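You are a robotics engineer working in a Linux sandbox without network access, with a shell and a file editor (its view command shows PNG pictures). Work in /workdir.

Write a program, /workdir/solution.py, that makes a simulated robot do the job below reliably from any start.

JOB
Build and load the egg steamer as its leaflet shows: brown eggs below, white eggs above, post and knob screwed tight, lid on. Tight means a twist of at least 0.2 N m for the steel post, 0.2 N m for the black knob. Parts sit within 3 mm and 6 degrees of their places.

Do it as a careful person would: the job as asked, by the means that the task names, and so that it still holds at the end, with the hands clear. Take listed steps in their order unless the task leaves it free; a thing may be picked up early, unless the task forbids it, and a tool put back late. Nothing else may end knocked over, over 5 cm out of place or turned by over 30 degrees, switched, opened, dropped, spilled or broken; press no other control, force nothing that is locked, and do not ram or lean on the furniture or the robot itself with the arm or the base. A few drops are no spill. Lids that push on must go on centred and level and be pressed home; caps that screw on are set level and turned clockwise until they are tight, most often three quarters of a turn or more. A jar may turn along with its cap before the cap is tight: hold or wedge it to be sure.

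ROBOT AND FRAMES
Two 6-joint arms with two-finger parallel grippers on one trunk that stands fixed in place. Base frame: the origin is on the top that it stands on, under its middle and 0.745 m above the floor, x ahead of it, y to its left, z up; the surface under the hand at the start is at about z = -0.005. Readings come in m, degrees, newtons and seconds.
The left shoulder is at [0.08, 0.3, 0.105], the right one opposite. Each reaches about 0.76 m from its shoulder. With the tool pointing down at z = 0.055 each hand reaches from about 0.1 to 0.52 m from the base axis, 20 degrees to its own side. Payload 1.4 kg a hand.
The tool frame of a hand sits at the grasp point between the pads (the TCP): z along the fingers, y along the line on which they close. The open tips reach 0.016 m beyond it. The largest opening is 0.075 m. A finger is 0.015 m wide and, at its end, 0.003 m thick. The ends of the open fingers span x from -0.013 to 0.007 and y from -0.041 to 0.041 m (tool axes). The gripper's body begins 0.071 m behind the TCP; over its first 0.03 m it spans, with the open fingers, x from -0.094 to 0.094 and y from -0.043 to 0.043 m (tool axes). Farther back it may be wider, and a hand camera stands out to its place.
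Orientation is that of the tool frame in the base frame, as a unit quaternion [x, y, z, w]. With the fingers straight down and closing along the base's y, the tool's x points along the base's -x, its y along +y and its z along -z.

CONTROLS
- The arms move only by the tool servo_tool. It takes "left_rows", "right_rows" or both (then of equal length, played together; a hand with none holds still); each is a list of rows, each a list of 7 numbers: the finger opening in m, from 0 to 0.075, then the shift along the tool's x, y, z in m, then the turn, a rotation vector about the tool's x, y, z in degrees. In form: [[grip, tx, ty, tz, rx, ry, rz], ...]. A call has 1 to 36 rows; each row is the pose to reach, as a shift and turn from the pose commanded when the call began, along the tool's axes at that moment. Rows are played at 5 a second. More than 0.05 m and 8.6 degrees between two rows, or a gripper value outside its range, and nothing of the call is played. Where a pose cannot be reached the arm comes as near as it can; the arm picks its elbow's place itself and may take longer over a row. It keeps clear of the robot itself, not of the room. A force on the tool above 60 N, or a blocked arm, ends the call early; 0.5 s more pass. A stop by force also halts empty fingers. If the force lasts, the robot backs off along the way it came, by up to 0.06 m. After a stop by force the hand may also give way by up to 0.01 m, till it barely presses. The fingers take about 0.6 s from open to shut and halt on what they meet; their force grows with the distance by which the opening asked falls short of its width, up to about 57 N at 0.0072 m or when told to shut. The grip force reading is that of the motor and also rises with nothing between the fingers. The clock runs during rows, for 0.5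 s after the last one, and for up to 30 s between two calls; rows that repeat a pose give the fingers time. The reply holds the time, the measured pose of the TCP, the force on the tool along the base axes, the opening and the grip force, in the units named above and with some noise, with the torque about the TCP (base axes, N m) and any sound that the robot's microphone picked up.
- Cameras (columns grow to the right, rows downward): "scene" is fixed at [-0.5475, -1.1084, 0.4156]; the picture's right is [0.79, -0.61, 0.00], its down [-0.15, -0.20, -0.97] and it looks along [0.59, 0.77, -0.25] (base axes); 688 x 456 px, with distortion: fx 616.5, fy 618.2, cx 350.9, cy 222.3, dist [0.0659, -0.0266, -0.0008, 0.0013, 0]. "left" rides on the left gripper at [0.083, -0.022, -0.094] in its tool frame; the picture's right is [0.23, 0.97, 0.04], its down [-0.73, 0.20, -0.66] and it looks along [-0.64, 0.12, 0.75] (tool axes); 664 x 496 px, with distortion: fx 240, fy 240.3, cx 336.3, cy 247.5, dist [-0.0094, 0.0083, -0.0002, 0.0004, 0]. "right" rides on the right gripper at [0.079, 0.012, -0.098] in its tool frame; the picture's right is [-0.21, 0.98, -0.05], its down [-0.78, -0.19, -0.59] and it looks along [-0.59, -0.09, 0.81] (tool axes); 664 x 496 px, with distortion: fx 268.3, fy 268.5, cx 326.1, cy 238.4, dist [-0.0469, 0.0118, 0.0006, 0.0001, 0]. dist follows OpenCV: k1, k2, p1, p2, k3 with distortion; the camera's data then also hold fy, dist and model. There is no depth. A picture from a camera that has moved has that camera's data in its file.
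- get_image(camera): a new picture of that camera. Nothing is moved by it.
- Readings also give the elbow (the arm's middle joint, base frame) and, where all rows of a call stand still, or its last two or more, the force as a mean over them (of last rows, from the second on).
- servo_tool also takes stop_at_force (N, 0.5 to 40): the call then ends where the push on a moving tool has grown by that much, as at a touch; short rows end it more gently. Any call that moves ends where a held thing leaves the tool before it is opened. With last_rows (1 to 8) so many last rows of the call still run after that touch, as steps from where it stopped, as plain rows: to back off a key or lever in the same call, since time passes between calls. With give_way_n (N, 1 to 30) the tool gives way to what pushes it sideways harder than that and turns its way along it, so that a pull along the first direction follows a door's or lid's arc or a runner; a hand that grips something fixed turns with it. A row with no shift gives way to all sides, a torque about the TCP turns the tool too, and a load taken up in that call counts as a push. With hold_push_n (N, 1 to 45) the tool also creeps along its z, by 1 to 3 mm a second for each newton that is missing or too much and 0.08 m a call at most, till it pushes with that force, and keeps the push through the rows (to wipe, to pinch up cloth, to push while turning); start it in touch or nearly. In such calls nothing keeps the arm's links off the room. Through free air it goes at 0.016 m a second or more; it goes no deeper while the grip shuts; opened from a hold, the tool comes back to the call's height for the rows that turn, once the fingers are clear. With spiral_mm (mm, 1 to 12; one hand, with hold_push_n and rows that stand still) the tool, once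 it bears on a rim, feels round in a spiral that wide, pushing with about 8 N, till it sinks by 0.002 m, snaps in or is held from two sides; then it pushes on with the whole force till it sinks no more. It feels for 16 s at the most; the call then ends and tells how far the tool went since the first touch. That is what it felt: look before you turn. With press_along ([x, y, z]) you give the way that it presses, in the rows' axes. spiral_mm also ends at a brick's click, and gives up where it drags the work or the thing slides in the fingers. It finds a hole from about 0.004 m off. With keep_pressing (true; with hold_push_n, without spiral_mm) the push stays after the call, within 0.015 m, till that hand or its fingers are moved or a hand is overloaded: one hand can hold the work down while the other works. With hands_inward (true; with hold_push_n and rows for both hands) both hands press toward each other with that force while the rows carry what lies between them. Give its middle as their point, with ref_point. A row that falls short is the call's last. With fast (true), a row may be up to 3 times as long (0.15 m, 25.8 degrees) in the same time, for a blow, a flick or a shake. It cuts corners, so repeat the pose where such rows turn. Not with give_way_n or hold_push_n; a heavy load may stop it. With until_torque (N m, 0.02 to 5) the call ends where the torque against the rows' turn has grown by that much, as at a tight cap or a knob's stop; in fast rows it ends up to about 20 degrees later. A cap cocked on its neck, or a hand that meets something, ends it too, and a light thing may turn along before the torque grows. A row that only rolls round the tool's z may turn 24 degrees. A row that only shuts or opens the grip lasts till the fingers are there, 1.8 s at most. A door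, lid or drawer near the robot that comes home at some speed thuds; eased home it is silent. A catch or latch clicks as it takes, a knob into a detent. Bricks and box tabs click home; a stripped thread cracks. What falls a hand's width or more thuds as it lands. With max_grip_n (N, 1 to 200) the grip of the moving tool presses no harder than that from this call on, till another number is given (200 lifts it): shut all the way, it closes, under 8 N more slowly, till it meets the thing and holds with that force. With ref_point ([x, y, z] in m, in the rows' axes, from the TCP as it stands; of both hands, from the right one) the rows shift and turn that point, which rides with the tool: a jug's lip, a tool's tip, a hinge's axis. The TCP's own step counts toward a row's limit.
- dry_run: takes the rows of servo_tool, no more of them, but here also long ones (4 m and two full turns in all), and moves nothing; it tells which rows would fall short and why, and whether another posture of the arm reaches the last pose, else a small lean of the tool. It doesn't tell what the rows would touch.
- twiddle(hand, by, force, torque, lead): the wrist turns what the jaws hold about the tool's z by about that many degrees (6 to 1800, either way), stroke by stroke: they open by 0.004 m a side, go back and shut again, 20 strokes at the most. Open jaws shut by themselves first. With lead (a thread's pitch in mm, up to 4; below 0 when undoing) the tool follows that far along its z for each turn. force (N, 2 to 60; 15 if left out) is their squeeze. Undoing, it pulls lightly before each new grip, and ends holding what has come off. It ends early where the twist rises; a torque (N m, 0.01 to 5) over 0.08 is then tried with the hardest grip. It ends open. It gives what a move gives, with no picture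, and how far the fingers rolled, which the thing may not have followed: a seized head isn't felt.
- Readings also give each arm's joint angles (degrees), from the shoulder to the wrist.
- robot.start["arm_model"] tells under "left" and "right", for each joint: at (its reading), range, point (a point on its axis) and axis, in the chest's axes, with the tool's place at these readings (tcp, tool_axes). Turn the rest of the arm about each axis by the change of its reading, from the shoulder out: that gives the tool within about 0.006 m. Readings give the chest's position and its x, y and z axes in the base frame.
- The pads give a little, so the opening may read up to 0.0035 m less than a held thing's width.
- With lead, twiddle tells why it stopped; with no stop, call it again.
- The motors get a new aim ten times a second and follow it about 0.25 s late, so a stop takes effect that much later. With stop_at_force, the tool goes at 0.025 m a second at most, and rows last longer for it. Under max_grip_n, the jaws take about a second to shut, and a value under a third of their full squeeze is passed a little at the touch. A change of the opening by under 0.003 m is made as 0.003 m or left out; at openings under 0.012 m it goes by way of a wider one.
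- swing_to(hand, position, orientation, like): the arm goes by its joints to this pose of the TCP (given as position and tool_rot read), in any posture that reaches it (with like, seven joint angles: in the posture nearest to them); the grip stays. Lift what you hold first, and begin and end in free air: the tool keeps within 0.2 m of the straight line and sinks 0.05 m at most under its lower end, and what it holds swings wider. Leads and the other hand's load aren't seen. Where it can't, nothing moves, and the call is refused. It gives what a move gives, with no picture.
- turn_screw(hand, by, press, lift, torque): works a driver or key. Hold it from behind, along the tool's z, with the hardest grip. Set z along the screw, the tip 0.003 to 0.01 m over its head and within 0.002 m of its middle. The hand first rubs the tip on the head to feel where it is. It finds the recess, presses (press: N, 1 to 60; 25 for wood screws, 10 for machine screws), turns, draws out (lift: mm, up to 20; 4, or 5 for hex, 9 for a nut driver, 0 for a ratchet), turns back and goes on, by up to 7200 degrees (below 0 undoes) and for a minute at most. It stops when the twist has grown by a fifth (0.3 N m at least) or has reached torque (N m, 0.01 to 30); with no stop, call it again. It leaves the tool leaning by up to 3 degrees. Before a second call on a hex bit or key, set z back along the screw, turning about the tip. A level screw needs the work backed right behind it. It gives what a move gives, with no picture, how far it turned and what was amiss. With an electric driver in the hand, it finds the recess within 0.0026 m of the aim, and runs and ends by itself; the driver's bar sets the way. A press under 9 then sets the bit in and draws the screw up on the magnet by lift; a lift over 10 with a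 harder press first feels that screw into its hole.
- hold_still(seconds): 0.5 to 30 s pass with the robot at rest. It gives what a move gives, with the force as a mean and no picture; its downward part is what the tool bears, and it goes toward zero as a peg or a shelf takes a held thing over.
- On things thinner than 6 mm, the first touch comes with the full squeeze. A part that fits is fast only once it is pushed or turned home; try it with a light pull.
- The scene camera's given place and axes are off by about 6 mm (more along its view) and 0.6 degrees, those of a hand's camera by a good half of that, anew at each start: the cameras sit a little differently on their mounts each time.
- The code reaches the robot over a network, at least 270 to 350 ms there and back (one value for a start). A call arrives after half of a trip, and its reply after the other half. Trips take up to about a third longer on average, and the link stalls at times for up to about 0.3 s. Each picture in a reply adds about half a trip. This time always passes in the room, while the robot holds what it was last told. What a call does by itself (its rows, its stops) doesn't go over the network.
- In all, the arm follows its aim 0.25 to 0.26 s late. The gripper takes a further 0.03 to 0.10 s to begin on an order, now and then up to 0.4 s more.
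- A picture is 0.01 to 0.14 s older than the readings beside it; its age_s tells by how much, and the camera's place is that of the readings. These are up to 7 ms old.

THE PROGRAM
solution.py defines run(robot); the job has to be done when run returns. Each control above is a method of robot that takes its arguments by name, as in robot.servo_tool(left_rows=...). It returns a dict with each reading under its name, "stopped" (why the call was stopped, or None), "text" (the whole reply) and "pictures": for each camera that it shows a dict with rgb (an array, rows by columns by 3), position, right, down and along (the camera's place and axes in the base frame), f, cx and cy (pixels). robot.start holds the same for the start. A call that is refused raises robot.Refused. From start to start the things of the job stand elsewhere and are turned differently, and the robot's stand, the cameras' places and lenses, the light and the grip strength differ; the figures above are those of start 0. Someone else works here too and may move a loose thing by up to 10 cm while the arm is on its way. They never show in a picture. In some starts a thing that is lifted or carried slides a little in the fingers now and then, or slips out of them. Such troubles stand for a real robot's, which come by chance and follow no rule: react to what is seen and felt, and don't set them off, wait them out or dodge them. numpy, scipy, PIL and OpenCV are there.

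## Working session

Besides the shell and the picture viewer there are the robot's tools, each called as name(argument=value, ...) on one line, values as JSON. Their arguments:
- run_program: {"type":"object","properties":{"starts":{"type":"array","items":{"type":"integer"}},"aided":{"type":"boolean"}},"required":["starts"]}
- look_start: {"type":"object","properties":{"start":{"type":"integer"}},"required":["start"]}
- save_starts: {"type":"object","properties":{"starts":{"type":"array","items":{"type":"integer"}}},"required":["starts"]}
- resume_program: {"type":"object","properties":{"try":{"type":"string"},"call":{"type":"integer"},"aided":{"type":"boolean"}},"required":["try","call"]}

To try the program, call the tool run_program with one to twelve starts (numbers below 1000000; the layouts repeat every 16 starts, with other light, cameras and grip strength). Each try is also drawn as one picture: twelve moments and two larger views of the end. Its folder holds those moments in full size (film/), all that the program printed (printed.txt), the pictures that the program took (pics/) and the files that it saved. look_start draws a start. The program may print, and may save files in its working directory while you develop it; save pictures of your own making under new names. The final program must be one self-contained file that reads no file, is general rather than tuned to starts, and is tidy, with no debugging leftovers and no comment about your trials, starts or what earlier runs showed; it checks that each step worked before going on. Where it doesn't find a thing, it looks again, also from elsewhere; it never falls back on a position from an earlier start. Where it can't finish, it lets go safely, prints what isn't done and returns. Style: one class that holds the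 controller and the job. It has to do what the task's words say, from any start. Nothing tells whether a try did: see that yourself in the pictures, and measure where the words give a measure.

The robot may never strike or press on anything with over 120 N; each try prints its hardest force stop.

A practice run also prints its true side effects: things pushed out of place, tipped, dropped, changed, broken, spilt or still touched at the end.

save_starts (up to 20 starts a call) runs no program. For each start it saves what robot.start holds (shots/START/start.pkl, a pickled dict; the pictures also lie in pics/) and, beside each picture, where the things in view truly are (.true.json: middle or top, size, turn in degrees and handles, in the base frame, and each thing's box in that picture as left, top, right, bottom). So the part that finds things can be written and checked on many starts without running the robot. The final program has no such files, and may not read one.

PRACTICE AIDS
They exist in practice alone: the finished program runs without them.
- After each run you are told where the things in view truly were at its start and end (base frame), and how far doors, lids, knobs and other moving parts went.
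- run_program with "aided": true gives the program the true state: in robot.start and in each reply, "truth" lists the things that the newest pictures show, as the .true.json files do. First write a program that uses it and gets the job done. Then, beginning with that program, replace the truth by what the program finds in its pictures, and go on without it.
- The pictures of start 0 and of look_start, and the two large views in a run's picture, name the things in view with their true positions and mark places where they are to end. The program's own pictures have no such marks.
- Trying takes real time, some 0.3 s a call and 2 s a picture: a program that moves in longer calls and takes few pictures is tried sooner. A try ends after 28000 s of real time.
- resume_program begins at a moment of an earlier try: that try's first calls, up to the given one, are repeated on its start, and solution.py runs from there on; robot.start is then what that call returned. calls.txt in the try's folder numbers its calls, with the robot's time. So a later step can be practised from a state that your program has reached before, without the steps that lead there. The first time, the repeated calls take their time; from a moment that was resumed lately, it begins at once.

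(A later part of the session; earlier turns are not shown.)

```bash
cd /workdir && cat src/h_handle.py
```

```text
    # ------------------------------------------------------------ looking round

    def tour(self):
        """Pictures the table with both hands, and finds on the way how their cameras sit and how they tint things."""
        views = []
        for hand in SIDE:
            for *figures, self.jaws[hand] in SURVEY:
                self.travel(hand, posture(hand, *figures))
                views.append(self.view(hand))
            self.park(hand)
            own = views[-len(SURVEY):]
            self.sight_fingers([view for view in own if view.opening > 70])
            self.sight_fingers([view for view in own if view.opening < 5])
            self.casts[hand] = self.casts[hand] * colour_cast(own)
            for view in own:
                view.free, view.cast = gripper_mask(view, self.lens_mount(hand), view.opening), self.casts[hand]
        return views

    def survey(self):
        views = self.tour()
        self.base = self.base or self.find_base(views)
        if not self.base:
            for spot in np.array(SEARCH_SPOTS, float):
                self.base = self.base or self.find_base(self.look_about(spot, 120, 2))
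            raise RuntimeError('the steamer base did not show at first sight')
        self.seek_missing(views)
        heights = self.map_clutter(views)
        views.clear()
        self.set_clutter(heights)
        for name, count in KIT.items():
            while len(self.named(name)) < count and self.search(name, SEARCH_SPOTS):
                pass

    def vantage(self, spot, radius, earlier, low):
        """Pictures the area about a spot from where a hand sees it well, and otherwise than earlier views did."""
        area, options = spot + np.vstack([ring(radius * share, 0, 8)[:, :3] for share in (0.3, 1)]), []
        for hand in SIDE:
            inward, lens = -SIDE[hand] * bearing(spot - SHOULDER[hand]) / DEG, self.first_views[hand]
            figures = self.random.uniform([inward - 40, 170, 70, -90, -15], [inward + 40, 520, 270, 90, 70], (1500, 5))
            q = posture(hand, *figures.T)
            q = q[leeway(q) > 4]
            cameras, lens.free = self.tool(hand, q) @ self.lens_mount(hand), gripper_mask(lens, self.lens_mount(hand), 75)
            seen, sights = carry(inverse(cameras), area), cameras[:, :3, 3] - spot
            clear = np.all([rod_gap(top - 30 * Z, cameras[:, None, :3, 3], area, 55) > 0 for top in SHOULDER.values()], 0)
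            merits = (in_picture(lens, project(lens, seen)) & (seen[..., 2] > 20) & clear).mean(1) ** 2
            merits *= (self.room(hand, q, 30 if low else HEADROOM) > 26) / (np.linalg.norm(sights, axis=1) + 60)
            merits *= level(unit(sights)) ** (2 * low) * (0.1 if self.held(hand) else 1) * (np.abs(q[:, 0]) < 105 * DEG)
            for view in earlier:
                merits *= np.minimum(0.1 + np.linalg.norm(unit(sights) - unit(view.given[:3, 3] - spot), axis=1), 0.8)
            options.append((merits.max(), hand, q[merits.argmax()]))
        merit, hand, q = max(options, key=lambda option: option[0])
        if merit > 0:
            self.jaws[hand] = 0 if self.held(hand) else 75
            self.travel(hand, q)
        return self.view(hand)

    def look_about(self, spot, radius, count, low=False):
        views = []
        for _ in range(count):
            views.append(self.vantage(spot, radius, views, low))
        return views

    def search(self, name, spots):
        """Looks for one more part of this name about each spot in turn, and harder where it was last seen."""
        for spot in np.array(spots, float):
            likely = tuple(spot) not in SEARCH_SPOTS
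            views, area = self.look_about(spot, 120, 2 + likely), grid_about(spot[0] + [-190, 190], spot[1] + [-190, 190])
            self.map_edges(views)
            for thing in self.seek(views, name, 1, area, leniency=0.1 * (likely and name.endswith('egg'))):
                under = level(TABLE_GRID - self.middle(thing)[:2]) < EXTENT[thing.kind] * self.scale + 12
                self.set_clutter(np.where(under, np.minimum(self.clutter, 19 * (thing.kind == 'egg')), self.clutter))
                return thing
        return None

    def relocate(self, thing, keep=False):
        """Looks for a thing that is not where it was. If it shows nowhere near, it is forgotten or kept as an obstacle."""
        note('RELOCATE', thing.name, self.middle(thing), thing.doubts)
        if thing.bearer != 'table' and self.recheck(thing):
            thing.doubts += 1
            return
        self.things.remove(thing)
        self.search_spots = [self.middle(thing) * [1, 1, 0]] + SEARCH_SPOTS
        found = self.search(thing.name, self.search_spots[:1])
        if found:
            found.doubts = thing.doubts + (apart(self.where(found), self.where(thing)) < 10)
        elif keep:
            thing.doubts += 1
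            self.things.append(thing)

    def sight(self, view, thing):
        """Updates a thing, which may have slid, from a picture. Tells if it is there, or None if that doesn't show."""
        root = thing
        while not isinstance(root.bearer, str):
            root = root.bearer
        rolls, lying = root.kind == 'egg' and root.bearer != 'table', tilt(root.pose) > 0.3
        freedom = resting_spread(root.kind, lying) if root.bearer == 'table' else spread((4, 0.8, 4), 0.5 if rolls else 4)
        before, best, top, verdict = self.snapshot(), None, SUPPORT[thing.kind] - 0.1 * rolls, False
        for slide, handicap in ((0.3, 0), (2.5, 0.04), (8, 0.1), (9, 0.13)):
            self.loosen(root.key, freedom * (slide / 4) ** 2 + spread(0, 25 * (rolls and slide > 5)))
            fit = self.measure(view, thing, widely=slide > 8)
            if fit is None or fit.share < 0.5 or fit.support - handicap > SUPPORT[thing.kind] - 0.2:
                verdict = None
            if fit is None or fit.share < (0.15 if thing is self.base else 0.25):
                break
            note(' sight', thing.name, slide, fit.support, fit.share, fit.strain)
            if fit.support - handicap > top and fit.strain < 25:
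                best, top = (fit, self.snapshot()), fit.support - handicap
            stays = fit.support > 0.5 if rolls else root is not thing and EXTENT[thing.kind] < 50
            if top > (0.88 if root.bearer == 'table' else 0.8) or (slide > 1 and stays):
                break
            if slide > 5 and not rolls and (best or fit.share < 0.5):
                break
        self.value, self.covariance = best[1] if best else before
        if best:
            best[0].accept()
        return True if best else verdict

    def look(self, hand, *things):
        self.latest = self.view(hand)
        return [self.sight(self.latest, thing) for thing in things]

    def steamer(self):
        """The large parts of the steamer as far as it is built."""
        return [self.base] + self.seated('glass collar') + self.seated('egg rack')

    def rethink(self, views, thing, guesses):
        """Puts a thing at that guess of pose and covariance which the pictures bear out best, favouring the first."""
        merits = []
        for T, covariance in guesses:
            before = self.snapshot()
            self.put(thing, thing.bearer, T, covariance)
            merit = self.follow(views, thing, finely=True) + 0.05 * (not merits)
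            merits.append(merit - (tilt(inverse(T) @ self.where(thing)) > 30 * DEG))
            self.value, self.covariance = before
        note('rethink', thing.name, np.array(merits))
        self.put(thing, thing.bearer, *guesses[np.argmax(merits)])
        return self.follow(views, thing)

    def find_steamer(self, lost=False):
        """Finds how the steamer is turned and, if it is lost, where it has gone. Gives the pictures taken."""
        T = self.where(self.base)
        views = self.look_about(self.middle(self.base), 120 if lost else 95, 2 + lost)
        if lost:
            self.map_edges(views)
            spots = grid_about(T[0, 3] + [-150, 150], T[1, 3] + [-150, 150])
            cells = peaks(self.score_table(views, 'base', False, spots)[0], 5)
            places = [T] + [pose((*spots[cell], self.table), T[:3, :3]) for cell in cells]
            self.rethink(views, self.base, [(place, resting_spread('base', False)) for place in places])
        turned = self.where(self.base) @ about(Z, self.handle_turn(views, self.base))
        self.put(self.base, 'table', turned, resting_spread('base', False, 2))
        self.follow(views, self.base)
        return views

    def find_stance(self, views, egg):
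        """Finds whether an egg stands or lies, and where its tip points."""
        upright = pose(self.where(egg)[:3, 3])
        tipped = upright @ about(Z, np.arange(8) * 45 * DEG)[:, None] @ about(Y, np.array([45, 90, 135]) * DEG)
        return self.rethink(views, egg, [(T, resting_spread('egg', T is not upright or egg.bearer != 'table'))
                                         for T in (upright, *tipped.reshape(-1, 4, 4))])

    def recheck(self, thing):
        """Finds the steamer anew and looks from several sides at a part that should be on it. Tells if it is."""
        views = self.find_steamer(lost=True) + self.look_about(self.middle(thing), EXTENT[thing.kind], 2, low=True)
        if thing.kind == 'egg':
            support, thing.studied = self.find_stance(views, thing), True
        else:
            guesses = [(self.where(thing) @ rest, spread(1.5, 3)) for rest in rest_poses(thing.kind, False)]
            support = self.rethink(views, thing, guesses)
        note('RECHECK', thing.name, support, show_view(self, views[0]), show_view(self, views[-1]))
        return support > SUPPORT[thing.kind] - 0.1

    def study(self, thing):
        """Looks at an egg that doesn't stand from several sides, to tell its tip from its blunt end."""
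        if thing.kind == 'egg' and tilt(self.where(thing)) > 12 * DEG and not thing.studied:
            self.find_stance(self.look_about(self.middle(thing), 30, 3), thing)
            thing.studied = True

    # ------------------------------------------------------------ handling

    def inspect(self, hand, thing, close):
        """Looks at a thing and its neighbours and finds those again that have gone. Tells if all was in place."""
        near = [other for other in self.things if other.bearer == 'table' and other not in (thing, self.base)
                and not other.doubts and apart(self.where(other), self.where(thing)) < 220]
        shown = self.look(hand, thing, *near)
        if close and not thing.doubts and thing.bearer == 'table':
            shown[0] = bool(shown[0])
        gone = [other for other, there in zip([thing] + near, shown) if there is False]
        for other in gone:
            self.relocate(other, keep=other is not thing)
        return not gone

    def grips(self, hand, thing):
        return self.opening[hand] > 0.2 * thing.hold.width

    def pick(self, plan):
        """Closes in on a thing, looking on the way, and lifts it. Tells if it is in the hand."""
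        hand, thing, planned = plan.hand, plan.thing, self.where(plan.thing)
        grip = thing.hold = plan.hold
        hover, views = self.hover(thing, planned), []
        note('PICK', thing.name, hand, plan.cost, 'lean', tilt(plan.grasp @ FINGERS_DOWN) / DEG, 'RELAY' * (plan.seat.bearer == 'table'))
        self.jaws[hand] = self.jaw_gap(thing)
        for rise in (70, 0):
            self.travel(hand, self.standoff(hand, over(self.where(thing) @ plan.grasp, hover), rise))
            if not self.inspect(hand, thing, close=not rise):
                return False
            views.append(self.latest)
            if thing.kind == 'egg' and thing.bearer == 'table' and not rise and not thing.studied:
                self.find_stance(views, thing)
                thing.pose = thing.pose @ about(Z, untwist(inverse(self.where(thing)) @ planned)[5])
            if apart(self.where(thing), planned) > 6 or tilt(inverse(planned) @ self.where(thing)) > 10 * DEG:
                return False
        self.settle(hand, over(self.where(thing) @ plan.grasp, hover), 2.5)
        self.glide(hand, over(self.where(thing) @ plan.grasp, 20))
        self.settle(hand, over(self.where(thing) @ plan.grasp, 6), 1)
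        if self.look(hand, thing)[0] is not False or thing.doubts:
            self.approach(hand, self.where(thing) @ plan.grasp)
            self.shut(hand, grip.force)
        note('gripped', self.opening[hand], grip.width * self.scale, self.reading[hand + '_grip_force'])
        tool, T = self.tool(hand), self.where(thing)
        if not self.grips(hand, thing) or abs(self.opening[hand] - grip.width * self.scale) > grip.leeway:
            self.set_jaws(hand, self.jaw_gap(thing))
            self.barred[hand].append(self.q[hand])
            self.glide(hand, over(tool, hover))
            self.relocate(thing)
            return False
        origin = inverse(self.frame(thing.bearer)) @ T
        plan.origin = self.seat(thing.kind, thing.bearer, pose(origin[:3, 3] / self.scale, origin[:3, :3]), final=False)
        off_centre = carry(inverse(tool) @ T @ plan.grasp, grip.depth * Z)[1]
        give = spread((0.7, 0.3, 0.7), 0.3 if thing.kind == 'egg' else 1.5)
        self.put(thing, hand, pose(-off_centre * tool[:3, 1]) @ T, give, 8 * Z)
        thing.weight = grip.weight * self.scale ** 3
        self.lift(hand, thing, hover, aside=plan.origin.bearer == 'table' and EXTENT[thing.kind] > 50)
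        self.look(hand, thing)
        return True

    def lift(self, hand, thing, height, aside):
        """Lifts a thing that was just gripped. It may first be drawn aside, out from under whatever overhangs its rim."""
        tool, others = self.tool(hand), [other for other in self.things if other is not thing]
        shifts = np.vstack([0 * Z] + [ring(radius, 0, 16)[:, :3] for radius in (6, 12, 20) if aside])
        hulls = carry(raised(self.where(thing), np.linspace(3, height + 20, 8)), HULLS[thing.kind] * self.scale)
        points = hulls.reshape(-1, 3) + shifts[:, None]
        merits = np.minimum(self.gap_to(others, points).min(1), 9) + 0.3 * np.minimum(self.clutter_gap(points).min(1), 5)
        shift = shifts[np.argmax(merits - 0.2 * level(shifts))]
        if shift.any():
            note('DRAWN ASIDE', thing.name, shift, merits[0], merits.max())
            self.glide(hand, pose(shift + 4 * Z) @ tool, step=4)
        goal = pose(shift) @ over(tool, height)
        self.glide(hand, goal)
        if thing.hold.weight > HEAVY:
            self.weigh(hand, goal)

    def grasp_on(self, thing):
        """The tool's pose in the frame of the thing that it holds."""
        return inverse(self.where(thing)) @ self.tool(thing.bearer)

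    def has_slid(self, plan):
        now, planned = inverse(self.grasp_on(plan.thing)), inverse(plan.grasp)
        return tilt(plan.grasp @ now) > 8 * DEG or np.linalg.norm(carry(now - planned, plan.thing.hold.points.mean(0))) > 8

    def tool_for(self, plan, height):
        """The tool pose that holds a plan's thing at this height over its seat."""
        if not self.grips(plan.hand, plan.thing) or self.has_slid(plan):
            raise RuntimeError(f'the {plan.thing.name} has slipped')
        return raised(self.frame(plan.seat.bearer) @ plan.pose, height) @ self.grasp_on(plan.thing)

    def nearest_stop(self, plan):
        """The best stop that a held thing can be taken to as it is held, or else the place that it came from."""
        stops = [(30, plan.origin), *itertools.islice(self.stops(plan.thing, plan.seat), 300)]
        grasp = self.grasp_on(plan.thing)
        return min(stops, key=lambda stop: stop[0] + self.placing(plan.hand, plan.thing, grasp, stop[1])[0])[1]

    def bring_over(self, plan, retry=True):
        """Carries a thing over its seat or, if it has slid so that it can't go there, over a stop."""
        hand, thing = plan.hand, plan.thing
        cost, T = self.placing(hand, thing, self.grasp_on(thing), plan.seat)
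        if not np.isfinite(cost) and not self.has_slid(plan):
            cost, T = self.placing(hand, thing, plan.grasp, plan.seat)
        if not np.isfinite(cost):
            plan.seat = self.nearest_stop(plan)
            cost, T = self.placing(hand, thing, self.grasp_on(thing), plan.seat)
        plan.grasp, plan.pose = self.grasp_on(thing), inverse(self.frame(plan.seat.bearer)) @ T
        self.travel(hand, self.joints(hand, self.tool_for(plan, plan.seat.lift)))
        shown = self.look(hand, thing, *self.steamer(), *(self.seated('white egg') or self.seated('brown egg')))[1:]
        if retry and plan.seat.bearer != 'table' and False in shown and True not in shown:
            note('LOST STEAMER')
            self.find_steamer(lost=True)
            self.bring_over(plan, retry=False)

    def lower(self, plan, height):
        """Brings a thing down to a height just over its seat and lines it up there by sight."""
        heavy = plan.thing.hold.weight > HEAVY
        self.glide(plan.hand, self.tool_for(plan, min(height + 16 + 12 * heavy, plan.seat.lift)))
        if heavy:
            self.settle(plan.hand, self.tool_for(plan, height + 22), 1.5)
            self.glide(plan.hand, self.tool_for(plan, height + 12))
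        self.settle(plan.hand, self.tool_for(plan, height + 1), 1)
        self.look(plan.hand, plan.thing, *self.steamer())
        self.settle(plan.hand, self.tool_for(plan, height))

    def release(self, plan):
        hand, thing, T = plan.hand, plan.thing, self.where(plan.thing)
        self.put(thing, plan.seat.bearer, T, spread(1.5, 2))
        self.let_go(hand, self.jaw_gap(thing, loosely=True))
        self.glide(hand, raised(self.tool(hand), self.hover(thing, T)))

    def set_down(self, plan):
        """Stands or lays a thing on a bare seat."""
        self.lower(plan, 5)
        self.approach(plan.hand, self.tool_for(plan, -1.5))
        self.release(plan)

    def next_plan(self, name, seats):
        loose = [thing for thing in self.named(name) if not thing.seat]
        loose = [thing for thing in loose if thing.bearer != 'table'] or loose or [self.search(name, self.search_spots)]
        if not loose[0]:
            raise RuntimeError(f'no {name} is to be seen')
        for thing in loose:
            self.study(thing)
        plan = self.choose(loose, seats)
        if not np.isfinite(plan.cost):
            self.forget_mishaps()
            self.relocate(plan.thing, keep=True)
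            raise RuntimeError(f'neither hand can take the {name}')
        return plan

    def fetch(self, name, seats):
        """Brings a part of this name over one of the seats, with a stop for a new grasp if need be."""
        for _ in range(12):
            if not any(map(self.held, SIDE)):
                self.errand = self.next_plan(name, seats)
                if not self.pick(self.errand):
                    continue
            self.bring_over(self.errand)
            if self.errand.seat.final:
                return self.errand
            self.put_aside(self.errand)
        raise RuntimeError(f'the {name} could not be picked up')

    def put_aside(self, plan):
        self.set_down(plan)
        self.put(plan.thing, plan.seat.bearer, self.frame(plan.seat.bearer) @ plan.pose,
                 resting_spread(plan.thing.kind, tilt(plan.pose) > 0.3))
        plan.thing.studied = False

    def thread_on(self, plan, top, depth=4):
        """Pecks a part onto a stud or rim whose top it meets this high over its seat. Gives the shift at which it sinks in.

        The pecks spiral out, farthest along the camera's line of sight, of which the pictures tell least."""
        self.lower(plan, top + 3)
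        sight = unit((self.where(plan.thing) - self.camera(self.latest))[:3, 3]) * [1, 1, 0]
        lead, heights = np.zeros(3), []
        for peck in range(36):
            spot = 0.45 * np.sqrt(max(0, peck - 1)) * turn(Z * 2.4 * peck)[:, 0]
            spot += sight * (spot @ sight - 0.6 * (peck > 0))
            miss = self.approach(plan.hand, pose(spot + lead) @ self.tool_for(plan, top - depth))
            heights.append(miss[2])
            if miss[2] < max(depth, np.median(heights)) - depth / 2:
                note('PECKS', plan.thing.name, peck + 1)
                return pose(spot)
            lead = np.clip(lead - 0.6 * (miss + lead), -2.5, 2.5) * [1, 1, 0]
        self.glide(plan.hand, self.tool_for(plan, plan.seat.lift))
        self.find_steamer(lost=True)
        raise RuntimeError(f'the {plan.thing.name} does not go on')
```

```bash
cd /workdir && cat src/i_job.py src/z_run.py; cat dev/x4.py; ls runs/055_start527 | head -30
```

```text
    # ------------------------------------------------------------ the steps of the leaflet

    def seated(self, name):
        return sorted((thing for thing in self.named(name) if thing.seat), key=lambda thing: self.where(thing)[2, 3])

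    def check_seat(self, plan, shift, degrees):
        """Looks whether a thing that was let go sits this near to its seat."""
        thing, seat = plan.thing, self.frame(plan.seat.bearer) @ plan.pose
        T = pose((*seat[:2, 3], self.where(thing)[2, 3]), self.where(thing)[:3, :3])
        self.put(thing, thing.bearer, T, spread((0.5, 0.5, 1.5), 2))
        shown = self.look(plan.hand, *self.steamer(), thing)[-1] or self.recheck(thing)
        off = inverse(self.frame(plan.seat.bearer) @ plan.pose) @ self.where(thing)
        note('SEAT', thing.name, shown, off[:3, 3], tilt(off) / DEG)
        if not shown or np.linalg.norm(off[:3, 3]) > shift or tilt(off) > degrees * DEG:
            raise RuntimeError(f'the {thing.name} does not sit in its place')
        thing.seat = plan.seat
        self.pin(thing)

    def pin(self, thing):
        """Notes that a seated thing is at its seat, within the play that it has there."""
        seat = self.frame(thing.bearer) @ thing.seat.pose
        heading = bearing((inverse(seat) @ self.where(thing))[:3, 0])
        self.put(thing, thing.bearer, seat @ about(Z, heading), spread((0.3, 0.3, 0.5), (0.2, 0.2, 3)))

    def fit_rack(self, tier):
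        lower = self.seated('egg rack')
        heading = bearing((inverse(self.where(self.base)) @ self.where(lower[0]))[:3, 0]) if lower else 30 * DEG
        turns = heading + np.arange(0, 360, 120 if lower else 60) * DEG
        plan = self.fetch('egg rack', [self.seat('rack', self.base, pose(Z * SEAT_HEIGHTS[tier]), turns)])
        shift = self.thread_on(plan, (STUD + 14.5) * self.scale)
        self.glide(plan.hand, shift @ self.tool_for(plan, -2), step=5)
        self.release(plan)
        self.check_seat(plan, 2.5, 2.5)

    def start_screw(self, name):
        kind = name.split()[-1]
        plan = self.fetch(name, [self.seat(kind, self.base, pose(Z * SEAT_HEIGHTS[kind]))])
        shift = self.thread_on(plan, STUD * self.scale)
        self.glide(plan.hand, shift @ self.tool_for(plan, 1), step=3)
        note('ONSTUD', (inverse(self.where(self.base) @ plan.pose) @ self.where(plan.thing))[:3, 3])
        self.release(plan)
        self.check_seat(plan, 8, 4)

    def roll(self, hand, tool, axis, start, end, push=0):
        """Swings the tool clockwise about a plumb axis from one angle to another. Gives the torque against it."""
        angles = np.linspace(start, end, 3 + int(abs(end - start) / (13 * DEG)))[1:]
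        self.trace(hand, self.joints(hand, swung(tool, axis, -angles)), push)
        return self.reading[hand + '_ft_torque'][2]

    def spin(self, hand, tool, axis, span, limit):
        """Takes a screw lightly and turns it briskly, so that the loaded steamer is handled as briefly as can be.

        Gives how far it ran under the torque limit, and lets go if that is the whole span."""
        path = self.joints(hand, swung(tool, axis, -np.linspace(0, span, 2 + int(span / (18 * DEG)))))
        aims = [self.aim[hand]] + self.aims(hand, path[1:], 8) + self.aims(hand, path[-2:])[1:] * 2
        aims = np.clip(aims, JOINT_LOW, JOINT_HIGH)
        *rows, last = self.rows(hand, aims)
        rows, self.aim[hand] = [[0, *row[1:]] for row in rows] + [last], aims[-1]
        if not cut_short(self.command('servo_tool', **{hand + '_rows': rows}, fast=True, max_grip_n=20, until_torque=limit)):
            return span
        self.rest(hand)
        return np.clip(-untwist(self.tool(hand) @ inverse(tool))[5], 0, span - 5 * DEG)

    def screw(self, thing, height, snug):
        """Turns a screw stroke by stroke till it is tight or takes no more torque. Gives the torque reached."""
        hand, grasp, span = self.plan_stroke(thing, height * self.scale)
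        if hand is None:
            raise RuntimeError(f'neither hand can turn the {thing.name}')
        note('STROKE', hand, span / DEG, tilt(grasp @ FINGERS_DOWN) / DEG)
        self.jaws[hand] = self.jaw_gap(thing)
        self.travel(hand, self.joints(hand, raised(self.where(thing) @ grasp, 22)))
        self.look(hand, *self.steamer())
        tool, axis, marks = self.where(thing) @ grasp, self.where(thing)[:3, 3], np.linspace(0, span / 2, 6)
        self.settle(hand, raised(tool, 6), 1.5)
        idle = np.mean([self.roll(hand, raised(tool, 4), axis, *ends) for ends in zip(marks, marks[1:])])
        note('IDLE', idle)
        angle, turns, limit, torques = marks[-1], 0, 0.075, []
        while turns < 14:
            turns += span / (360 * DEG)
            self.roll(hand, raised(tool, 4), axis, angle, 0)
            brisk = thing.kind == 'knob' and turns < 9 and not snug
            self.settle(hand, tool, 1.7 if brisk else 1)
            angle, done = 0, False
            if brisk:
                note('at', t := time.time())
                angle = self.spin(hand, tool, axis, span, limit)
                note('SPIN', angle / DEG, time.time() - t, self.tool(hand)[:3, 3] - tool[:3, 3], screw_truth(self, thing))
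                if angle == span:
                    continue
                snug, limit = True, limit + 0.03
            self.shut(hand)
            if self.opening[hand] < 12:
                raise RuntimeError(f'the {thing.name} is not between the fingers')
            note('SHUT', self.opening[hand], self.reading[hand + '_grip_force'], self.tool(hand)[:3, 3] - tool[:3, 3])
            while angle < span - DEG and not done:
                start, angle = angle, min(span, angle + (5 if snug else 21) * DEG)
                push = min(18 + 4 * len(torques), 46) if snug else 12
                torques.append(self.roll(hand, tool, axis, start, angle, push) - idle)
                note('ROLL', angle / DEG, torques[-1], self.reading[hand + '_contact_force'], screw_truth(self, thing))
                snug = max(torques[-3:]) > 0.1
                torques = torques if snug else []
                done = sum(np.greater(torques, 1.5 * TIGHT)) > 1 or len(torques) > 13
            self.let_go(hand, self.jaw_gap(thing))
            if done:
                self.glide(hand, raised(self.tool(hand), 22))
                return sorted(torques)[-2]
        raise RuntimeError(f'the {thing.name} turns without getting tight')

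    def tighten(self, name, *heights):
        """Screws a part home, gripping it at each of these heights till one gives ample torque."""
        thing, torque = self.seated(name)[0], 0
        for height in heights:
            if torque < 1.5 * TIGHT:
                torque = max(torque, self.screw(thing, height, torque > 0))
        note('TIGHT', name, torque)
        if torque < 1.15 * TIGHT:
            raise RuntimeError(f'the {name} took only {torque:.2f} N m')

    def find_holes(self):
        """Finds how the base and the top rack are turned, since they may have gone round with a screw."""
        rack = self.seated('egg rack')[-1]
        for lost in (False, True):
            views = self.find_steamer(lost) + self.look_about(self.middle(rack), 70, 2)
            guesses = [(self.where(rack) @ rest, spread(0.3, (0.2, 0.2, 5))) for rest in rest_poses('rack', False)]
            if self.rethink(views, rack, guesses) > SUPPORT['rack']:
                return
        raise RuntimeError("the rack's holes are not to be seen")

    def load_egg(self, name):
        rack = self.seated('egg rack')[-1]
        holes = [pose(HOLE_CIRCLE * turn(Z * third)[:, 0] + Z * SEAT_HEIGHTS['egg']) for third in np.arange(3) * 120 * DEG]
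        seats = [seat for seat in (self.seat('egg', rack, hole) for hole in holes)
                 if all(apart(seat.pose, egg.seat.pose) > 20 for egg in self.seated(name))]
        plan = self.fetch(name, seats)
        self.set_down(plan)
        self.check_seat(plan, 5, 15)

    def level_eggs(self, name, degrees):
        """Looks at the top rack's eggs from the sides and sets those anew that lean more than this."""
        rack = self.seated('egg rack')[-1]
        for allowed in np.geomspace(degrees, 5.5, 5):
            while len(self.seated(name)) < KIT[name]:
                self.load_egg(name)
            eggs, views = self.seated(name), self.look_about(self.middle(rack) + 18 * Z, 55, 4, low=True)
            for egg in eggs:
                self.put(egg, rack, self.where(egg), spread(0.7, (8, 8, 0.1)))
            sightings = np.sum([[bool(self.sight(view, thing)) for thing in [rack] + eggs] for view in views], 0)
            for egg in itertools.compress(eggs, sightings[1:] < 2):
                self.find_stance(views, egg)
            note('LEAN', sightings, *['%.1f/%s' % (tilt(self.where(egg)) / DEG, (true_of(self, egg) or '--')[1]) for egg in eggs], show_view(self, views[0]))
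            leaning = [egg for egg in eggs if tilt(self.where(egg)) > allowed * DEG]
            if not leaning:
                return
            for egg in leaning:
                egg.seat, egg.studied = None, True
        raise RuntimeError(f'a {name} keeps leaning')

    def fit_glass(self, name):
        kind = name.split()[-1]
        bearer = (self.seated('glass collar') or [self.base])[0]
        plan = self.fetch(name, [self.seat(kind, bearer, pose(Z * SEAT_HEIGHTS[kind]))])
        self.thread_on(plan, SKIRT * self.scale, 7)
        self.release(plan)
        self.check_seat(plan, 2.5, 1.5)

    # ------------------------------------------------------------ the job

    def free_hand(self, hand, keep):
        """Lifts what a hand holds and, unless it is kept, sets it aside. Else looks for what it has lost, and draws it back."""
        thing = self.held(hand)
        if thing:
            seat, T = self.errand.seat, self.where(thing)
            place = self.frame(seat.bearer) @ seat.pose
            if self.grips(hand, thing):
                if apart(T, place) < 40:
                    self.glide(hand, raised(self.tool(hand), max(0, place[2, 3] + seat.lift - T[2, 3])))
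                if not keep:
                    self.errand.seat = self.nearest_stop(self.errand)
                    self.bring_over(self.errand)
                    self.put_aside(self.errand)
                return
            if apart(T, place) < 20:
                self.put(thing, seat.bearer, place, spread(2, 3))
            else:
                self.put(thing, 'table', pose((*T[:2, 3], self.table)), resting_spread(thing.kind, False))
        if not self.parked(hand):
            self.let_go(hand, min(75, self.opening[hand] + 12))
            self.lead(hand, self.standoff(hand, self.tool(hand), 50))
        if thing:
            self.relocate(thing)

    def steps(self):
        return [('finding the parts', self.survey),
                ('the lower rack', self.fit_rack, 'lower rack'),
                ('setting the post on its stud', self.start_screw, 'steel post'),
                ('tightening the post', self.tighten, 'steel post', 34, 2),
                ("finding the lower rack's holes", self.find_holes),
                *[('a brown egg', self.load_egg, 'brown egg')] * 3,
                ('standing the brown eggs upright', self.level_eggs, 'brown egg', 2.6),
                ('the collar', self.fit_glass, 'glass collar'),
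                ('the upper rack', self.fit_rack, 'upper rack'),
                ('setting the knob on the post', self.start_screw, 'black knob'),
                ('tightening the knob', self.tighten, 'black knob', 12, 7),
                ("finding the upper rack's holes", self.find_holes),
                *[('a white egg', self.load_egg, 'white egg')] * 3,
                ('standing the white eggs upright', self.level_eggs, 'white egg', 3.1),
                ('the lid', self.fit_glass, 'glass lid')]

    def attempt(self, step, *arguments):
        """Tries a step till it works, freeing the hands after each mishap. Tells if it did."""
        self.forget_mishaps()
        for mishaps in range(ATTEMPTS):
            try:
                for hand in SIDE if mishaps else ():
                    self.free_hand(hand, keep=mishaps % 3)
                step(*arguments)
                return True
            except (RuntimeError, ValueError, self.robot.Refused) as trouble:
                note('TROUBLE', trouble, '' if isinstance(trouble, RuntimeError) else traceback.format_exc())
                print(f'Trouble: {trouble}')
        return False

    def stand_clear(self):
        for hand in SIDE:
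            self.free_hand(hand, keep=False)
        for hand in SIDE:
            self.park(hand)

    def work(self):
        left = list(itertools.dropwhile(lambda step: self.attempt(*step[1:]), self.steps()))
        if not self.attempt(self.stand_clear):
            left.append(('drawing the hands back',))
        print('Not done: ' + ', '.join(step[0] for step in left) if left else 'The steamer is built and loaded.')


def run(robot):
    EggSteamerJob(robot).work()
def experiment(robot):
    import glob
    if robot.start['time_s']>1:
        c=[f for f in glob.glob('/workdir/runs/*/job_*_t%.1f.pkl'%robot.start['time_s'])]
        job=load(robot,sorted(c)[-1])
    else:
        job=EggSteamerJob(robot);job.done=0
    def keep():
        job.command('hold_still',seconds=.5)
        save(job,'%02d_c%d_t%.1f'%(job.done,CALLS[0],job.reading['time_s']))
    for name,f,*a in job.steps()[job.done:]:
        note('STEP',name,job.reading['time_s'],time.strftime('%X'),'MB',__import__('resource').getrusage(0).ru_maxrss//1024,'cpu',time.process_time())
        if not job.attempt(f,*a): print('FAILED',name);break
        job.done+=1;keep()
    job.attempt(job.stand_clear)
ATTEMPTS=5
job_01_c42_t125.4.pkl
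job_02_c69_t176.0.pkl
job_03_c101_t240.2.pkl
job_04_c247_t527.6.pkl
job_05_c259_t574.0.pkl
job_06_c374_t672.4.pkl
job_07_c558_t789.0.pkl
notes.txt
ov
pics
printed.txt
solution.py
st
```

```bash
cd /workdir && cat src/f_move.py; grep -n "def gripper_balls" -A22 src/b_shapes.py; ls runs/055_start527/pics | head -30; ls runs/055_start527/st | tail -5; tail -5 runs/055_start527/notes.txt | cut -c1-300
```

```text
    # ------------------------------------------------------------ moving

    def start_motion(self):
        self.aim, self.jaws, self.adrift = dict(self.q), dict(self.opening), {}
        self.ways, self.sag = ({hand: np.zeros(6) for hand in SIDE} for _ in range(2))
        self.random = np.random.default_rng(0)
        self.forget_mishaps()
        self.set_clutter(np.full(TABLE_GRID.shape[:2], 70.))
        for hand in SIDE:
            self.rest(hand)

    def forget_mishaps(self):
        """Drops the extra distance kept from the robot's body, the postures that are shunned and what dry runs told."""
        self.caution = 0
        self.barred, self.asked = ({hand: [] for hand in SIDE} for _ in range(2))

    def command(self, control, **arguments):
        self.take_reading(getattr(self.robot, control)(**arguments))
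        return self.reading

    def rest(self, hand):
        """Puts the command where the arm is, so that it is known again and presses on nothing."""
        self.aim[hand] = np.clip(self.q[hand] + self.sag[hand], JOINT_LOW, JOINT_HIGH)
        self.ways[hand], self.adrift[hand], T = np.zeros(6), False, tool_at(hand, self.aim[hand])
        try:
            self.command('swing_to', hand=hand, position=(T[:3, 3] / 1000).tolist(),
                         orientation=Rotation.from_matrix(T[:3, :3]).as_quat().tolist())
        except self.robot.Refused:
            note('ADRIFT')
            self.adrift[hand] = True

    def rows(self, hand, aims):
        moves = [untwist(T) for T in inverse(tool_at(hand, self.aim[hand])) @ tool_at(hand, np.array(aims))]
        return [np.r_[np.clip(self.jaws[hand], 0, 75) / 1000, move[:3] / 1000, move[3:] / DEG].tolist() for move in moves]

    def send(self, hand, aims, **options):
        """Plays joint commands as rows. Gives what stopped them, if anything did."""
        steps = [self.aim[hand]]
        for aim in np.clip(aims, JOINT_LOW, JOINT_HIGH):
            move = untwist(inverse(tool_at(hand, steps[-1])) @ tool_at(hand, aim))
            count = 1 + int(max(np.linalg.norm(move[:3]) / 42, np.linalg.norm(move[3:]) / (8 * DEG)))
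            steps += list(np.linspace(steps[-1], aim, count + 1)[1:])
        for part in np.array_split(steps[1:], 1 + len(steps) // 36):
            reply = self.command('servo_tool', **{hand + '_rows': self.rows(hand, part)}, **options)
            self.aim[hand] = part[-1]
            trouble = cut_short(reply)
            if trouble:
                note('STOPPED', self.q[hand] / DEG, self.q[OTHER[hand]] / DEG)
                self.rest(hand)
                if reply['stopped'] or 'meet' in trouble or np.abs(self.q[hand] - part[-1]).max() > 12 * DEG:
                    return trouble
        return ''

    def play(self, hand, aims, **options):
        """Plays joint commands. It cuts short an end that the robot's guard bars, and backs off if it is stopped."""
        way, trouble = np.vstack([self.aim[hand], aims]), self.send(hand, aims, **options)
        if 'meet' in trouble and np.abs(self.q[hand] - way[-1]).max() < 10 * DEG:
            trouble = self.send(hand, way[-1:], **options)
        if trouble:
            reached = np.abs(way - self.q[hand]).max(1).argmin()
            self.send(hand, way[max(reached - 4, 0):max(reached, 1)][::-1])
            self.caution += 3 * ('meet' in trouble)
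            self.give_up(hand, f'was stopped: {trouble}')

    def give_up(self, hand, reason):
        self.barred[hand].append(self.q[hand])
        raise RuntimeError(f'the {hand} hand {reason}')

    def aims(self, hand, path, push=0):
        """Joint commands that lead through these readings, allowing for friction, the load and a push down in newtons."""
        aims, last, load = [], self.q[hand], self.held(hand)
        weight = load.weight if load else 0
        centre = carry(inverse(self.tool(hand)), self.middle(load)) if load else np.zeros(3)
        for q in path:
            moving, J = np.abs(q - last) > 0.5 * DEG, jacobian(hand, q)
            self.ways[hand], last = np.where(moving, np.sign(q - last), self.ways[hand]), np.where(moving, q, last)
            torques = (weight - push) * J[2] + weight * np.cross(tool_at(hand, q)[:3, :3] @ centre, Z) @ J[3:]
            aims.append(q + self.sag[hand] + self.ways[hand] * DRAG + torques / STIFFNESS)
        return aims

    def trace(self, hand, path, push=0):
        self.play(hand, self.aims(hand, path, push))
        if np.abs(self.q[hand] - path[-1]).max() > 9 * DEG:
            self.rest(hand)
            self.give_up(hand, 'did not get where it was sent')

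    def glide(self, hand, T, step=8, push=0):
        """Moves the tool straight to a pose; gives how far it ends from there."""
        here = self.tool(hand)
        move = untwist(inverse(here) @ T)
        count = 1 + int(max(np.linalg.norm(move[:3]) / step, np.linalg.norm(move[3:]) / (4 * DEG)))
        self.trace(hand, self.joints(hand, np.array([here @ twist(move * (i + 1) / count) for i in range(count)])), push)
        note('glide', self.tool(hand)[:3, 3] - T[:3, 3], 'dq', (self.q[hand] - self.joints(hand, T)) / DEG, 'F', self.reading[hand + '_contact_force'])
        return self.tool(hand)[:3, 3] - T[:3, 3]

    def approach(self, hand, T):
        """Comes down on a pose with a run-up of every joint, so that friction always holds each back the same way."""
        q, run_up, load = self.joints(hand, T), RUN_UP.copy(), self.held(hand)
        J, lever = jacobian(hand, q), (self.where(load) - self.tool(hand))[:3, 3] if load else np.zeros(3)
        drift = (J[:3] + np.cross(J[3:], lever, axis=0))[:2]
        run_up[3:5] = np.clip(np.linalg.solve(drift[:, 3:5], -drift @ run_up), -4 * DEG, 4 * DEG)
        self.trace(hand, q + np.outer([1, 1, 0.65, 0.3, 0], run_up))
        note('approach', self.tool(hand)[:3, 3] - T[:3, 3], 'dq', (self.q[hand] - q) / DEG, 'sag', self.sag[hand] / DEG, 'F', self.reading[hand + '_contact_force'])
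        return self.tool(hand)[:3, 3] - T[:3, 3]

    def settle(self, hand, T, within=0.6):
        """Brings the tool to a pose in free air and learns how far the joints fall short there."""
        sag = self.sag[hand]
        for _ in range(5):
            miss = self.approach(hand, T)
            if miss[2] > 2.5 and self.reading[hand + '_contact_force'][2] > 8:
                self.sag[hand] = sag
                self.give_up(hand, 'touches something')
            self.sag[hand] = np.clip(self.sag[hand] + 0.85 * (self.joints(hand, T) - self.q[hand]), -2 * DEG, 2 * DEG)
            if level(miss) < within and abs(miss[2]) < 2 * within:
                break

    def weigh(self, hand, T):
        """Learns the weight of a hand's load from how far it draws the tool below a pose in free air."""
        load, rise = self.held(hand), jacobian(hand, self.q[hand])[2]
        for _ in range(4):
            miss = self.approach(hand, T)[2]
            load.weight = np.clip(load.weight - 0.9 * miss / (rise @ (rise / STIFFNESS)), 0, 10)
            note('WEIGHT', load.name, load.weight, miss)
            if abs(miss) < 4:
                break

    def set_jaws(self, hand, opening, force=200):
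        self.jaws[hand] = opening
        self.play(hand, [self.aim[hand]] * 3, max_grip_n=force)

    def shut(self, hand, force=200):
        """Closes the jaws slowly till they touch, so that nothing is jolted, and then squeezes."""
        note('before', p := self.tool(hand)[:3, 3])
        self.set_jaws(hand, 0, 5)
        note('touch', self.opening[hand], self.reading[hand + '_grip_force'], self.tool(hand)[:3, 3] - p)
        self.set_jaws(hand, 0, force)
        note('squeeze', self.opening[hand], self.reading[hand + '_grip_force'], self.tool(hand)[:3, 3] - p)

    def let_go(self, hand, opening):
        """Takes the strain off the arm, so that it doesn't jump, and opens the jaws."""
        self.ways[hand] = np.zeros(6)
        self.trace(hand, [self.q[hand]] * 2)
        self.set_jaws(hand, opening)

    def lead(self, hand, goal):
        self.trace(hand, [*self.find_path(hand, goal), goal])
        if self.adrift[hand]:
            self.rest(hand)

    def parked(self, hand):
        return np.abs(self.q[hand] - posture(hand, *PARKED)).max() < 5 * DEG

    def travel(self, hand, goal):
        """Takes a hand to a posture, with the other one out of its way."""
        self.park(OTHER[hand])
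        self.lead(hand, goal)

    def park(self, hand):
        if not self.parked(hand):
            self.lead(hand, posture(hand, *PARKED))
200:def gripper_balls(opening, lens):
201-    """Balls (x, y, z, radius) that fill the fingers, the gripper's body and its camera."""
202-    balls = [(x, 1.5, z, 1.5) for x, z in ((0, 14.5), (4.3, 12.8), (-4, 11))]
203-    for z in (8, 3, -3, -10, -18, -27, -38, -52):
204-        radius = np.interp(z, [-55, -15, 16], [11.5, 3.1, 1.5])
205-        front, back = 8 - radius, np.interp(z, [-55, -35, 10], [-84, -46, -6]) + 1.3 * radius
206-        balls += [(x, radius, z, radius) for x in np.linspace(back, front, 4)]
207-    balls += [(x, 12, -72, 13) for x in (-82, -44, -7)]
208-    half = np.vstack([np.add(balls, [0, opening / 2, 0, 0]),
209-                      [(x, y, -86, 17) for x in (-76, -54, -32, -10) for y in (9, 28)]])
210-    return np.vstack([half, half * [1, -1, 1, 1], [(-44, 0, z, 36) for z in (-115, -140, -166)],
211-                      [(*lens + [6, 0, -8], 22), (45, lens[1] / 2, -115, 14), (15, 0, -120, 14)]])
000_left.json
000_left.png
000_right.json
000_right.png
000_scene.json
000_scene.png
006_left.json
006_left.png
009_left.json
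009_left.png
011_left.json
011_left.png
014_left.json
014_left.png
017_left.json
017_left.png
019_left.json
019_left.png
022_left.json
022_left.png
024_left.json
024_left.png
027_left.json
027_left.png
031_right.json
031_right.png
034_right.json
034_right.png
037_right.json
037_right.png
537.pkl
542.pkl
544.pkl
547.pkl
557.pkl
713 ASKED left [ 20.31 171.08  20.28] [ 0.6   0.3  -0.74] 26.63 2.94 xxxxxxxxxxxxxxxxxxxx left hand would fall short: row 11, 12, 13, 14, 15, 16, 17, 18, 19, 20, 21, 22, 23, 24, 25, 26, 27, 28, 29, 30, 31, 32, 33, 34, 35, 36 (row 11: the arm would meet the robot's body; short by 0.014 m and 14.0 deg
714 EXTRA dry_run {'left hand would fall short': "row 10, 11, 12, 13, 14, 15, 16, 17, 18, 19, 20, 21, 22, 23, 24, 25, 26, 27, 28, 29, 30, 31, 32, 33, 34, 35, 36 (row 10: the arm would meet the robot's body; short by 0.006 m and 6.0 degrees; no clear posture reaches the last pose from here; it does w
714 ASKED left [ 22.28 173.59  22.62] [ 0.67  0.03 -0.74] 2.62 -13.06 xxxxxxxxxxxxxxxxxxxx left hand would fall short: row 10, 11, 12, 13, 14, 15, 16, 17, 18, 19, 20, 21, 22, 23, 24, 25, 26, 27, 28, 29, 30, 31, 32, 33, 34, 35, 36 (row 10: the arm would meet the robot's body; short by 0.006 m and 6.0
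714 RELOCATE brown egg [ 25.62 173.74  21.  ] 0
714 path 0 1244.82 True True
```

look_start(start=527)

```text
time_s: 0.0
left_position: [0.3964, 0.2956, 0.1311]
left_tool_rot: [0.0, 1.0, -0.004, -0.004]
left_contact_force: [-0.4, -0.2, 0.1]
left_ft_torque: [0.01, -0.01, -0.02]
left_gripper_width: 0.0749
left_grip_force: 0.1
left_joint angles: [0.5, 25.0, 0.0, 72.7, 82.8, 89.6, 0.5]
left_elbow: [0.1918, 0.299, 0.3439]
right_position: [0.3943, -0.2953, 0.1312]
right_tool_rot: [0.0, 1.0, 0.004, -0.007]
right_contact_force: [-0.5, -0.6, 0.4]
right_ft_torque: [0.03, -0.03, 0.01]
right_gripper_width: 0.0749
right_grip_force: 0.0
right_joint angles: [0.5, 24.8, 0.0, 73.0, 83.0, 89.6, 0.5]
right_elbow: [0.1909, -0.2988, 0.3451]
chest position: [-0.0001, 0.0002, 0.105]
chest axes: [[1.0, 0.0, 0.0], [0.0, 1.0, 0.0], [0.0, 0.0, 1.0]]
pictures: runs/057_start527/pics/000_scene.png, runs/057_start527/pics/000_right.png, runs/057_start527/pics/000_left.png
```

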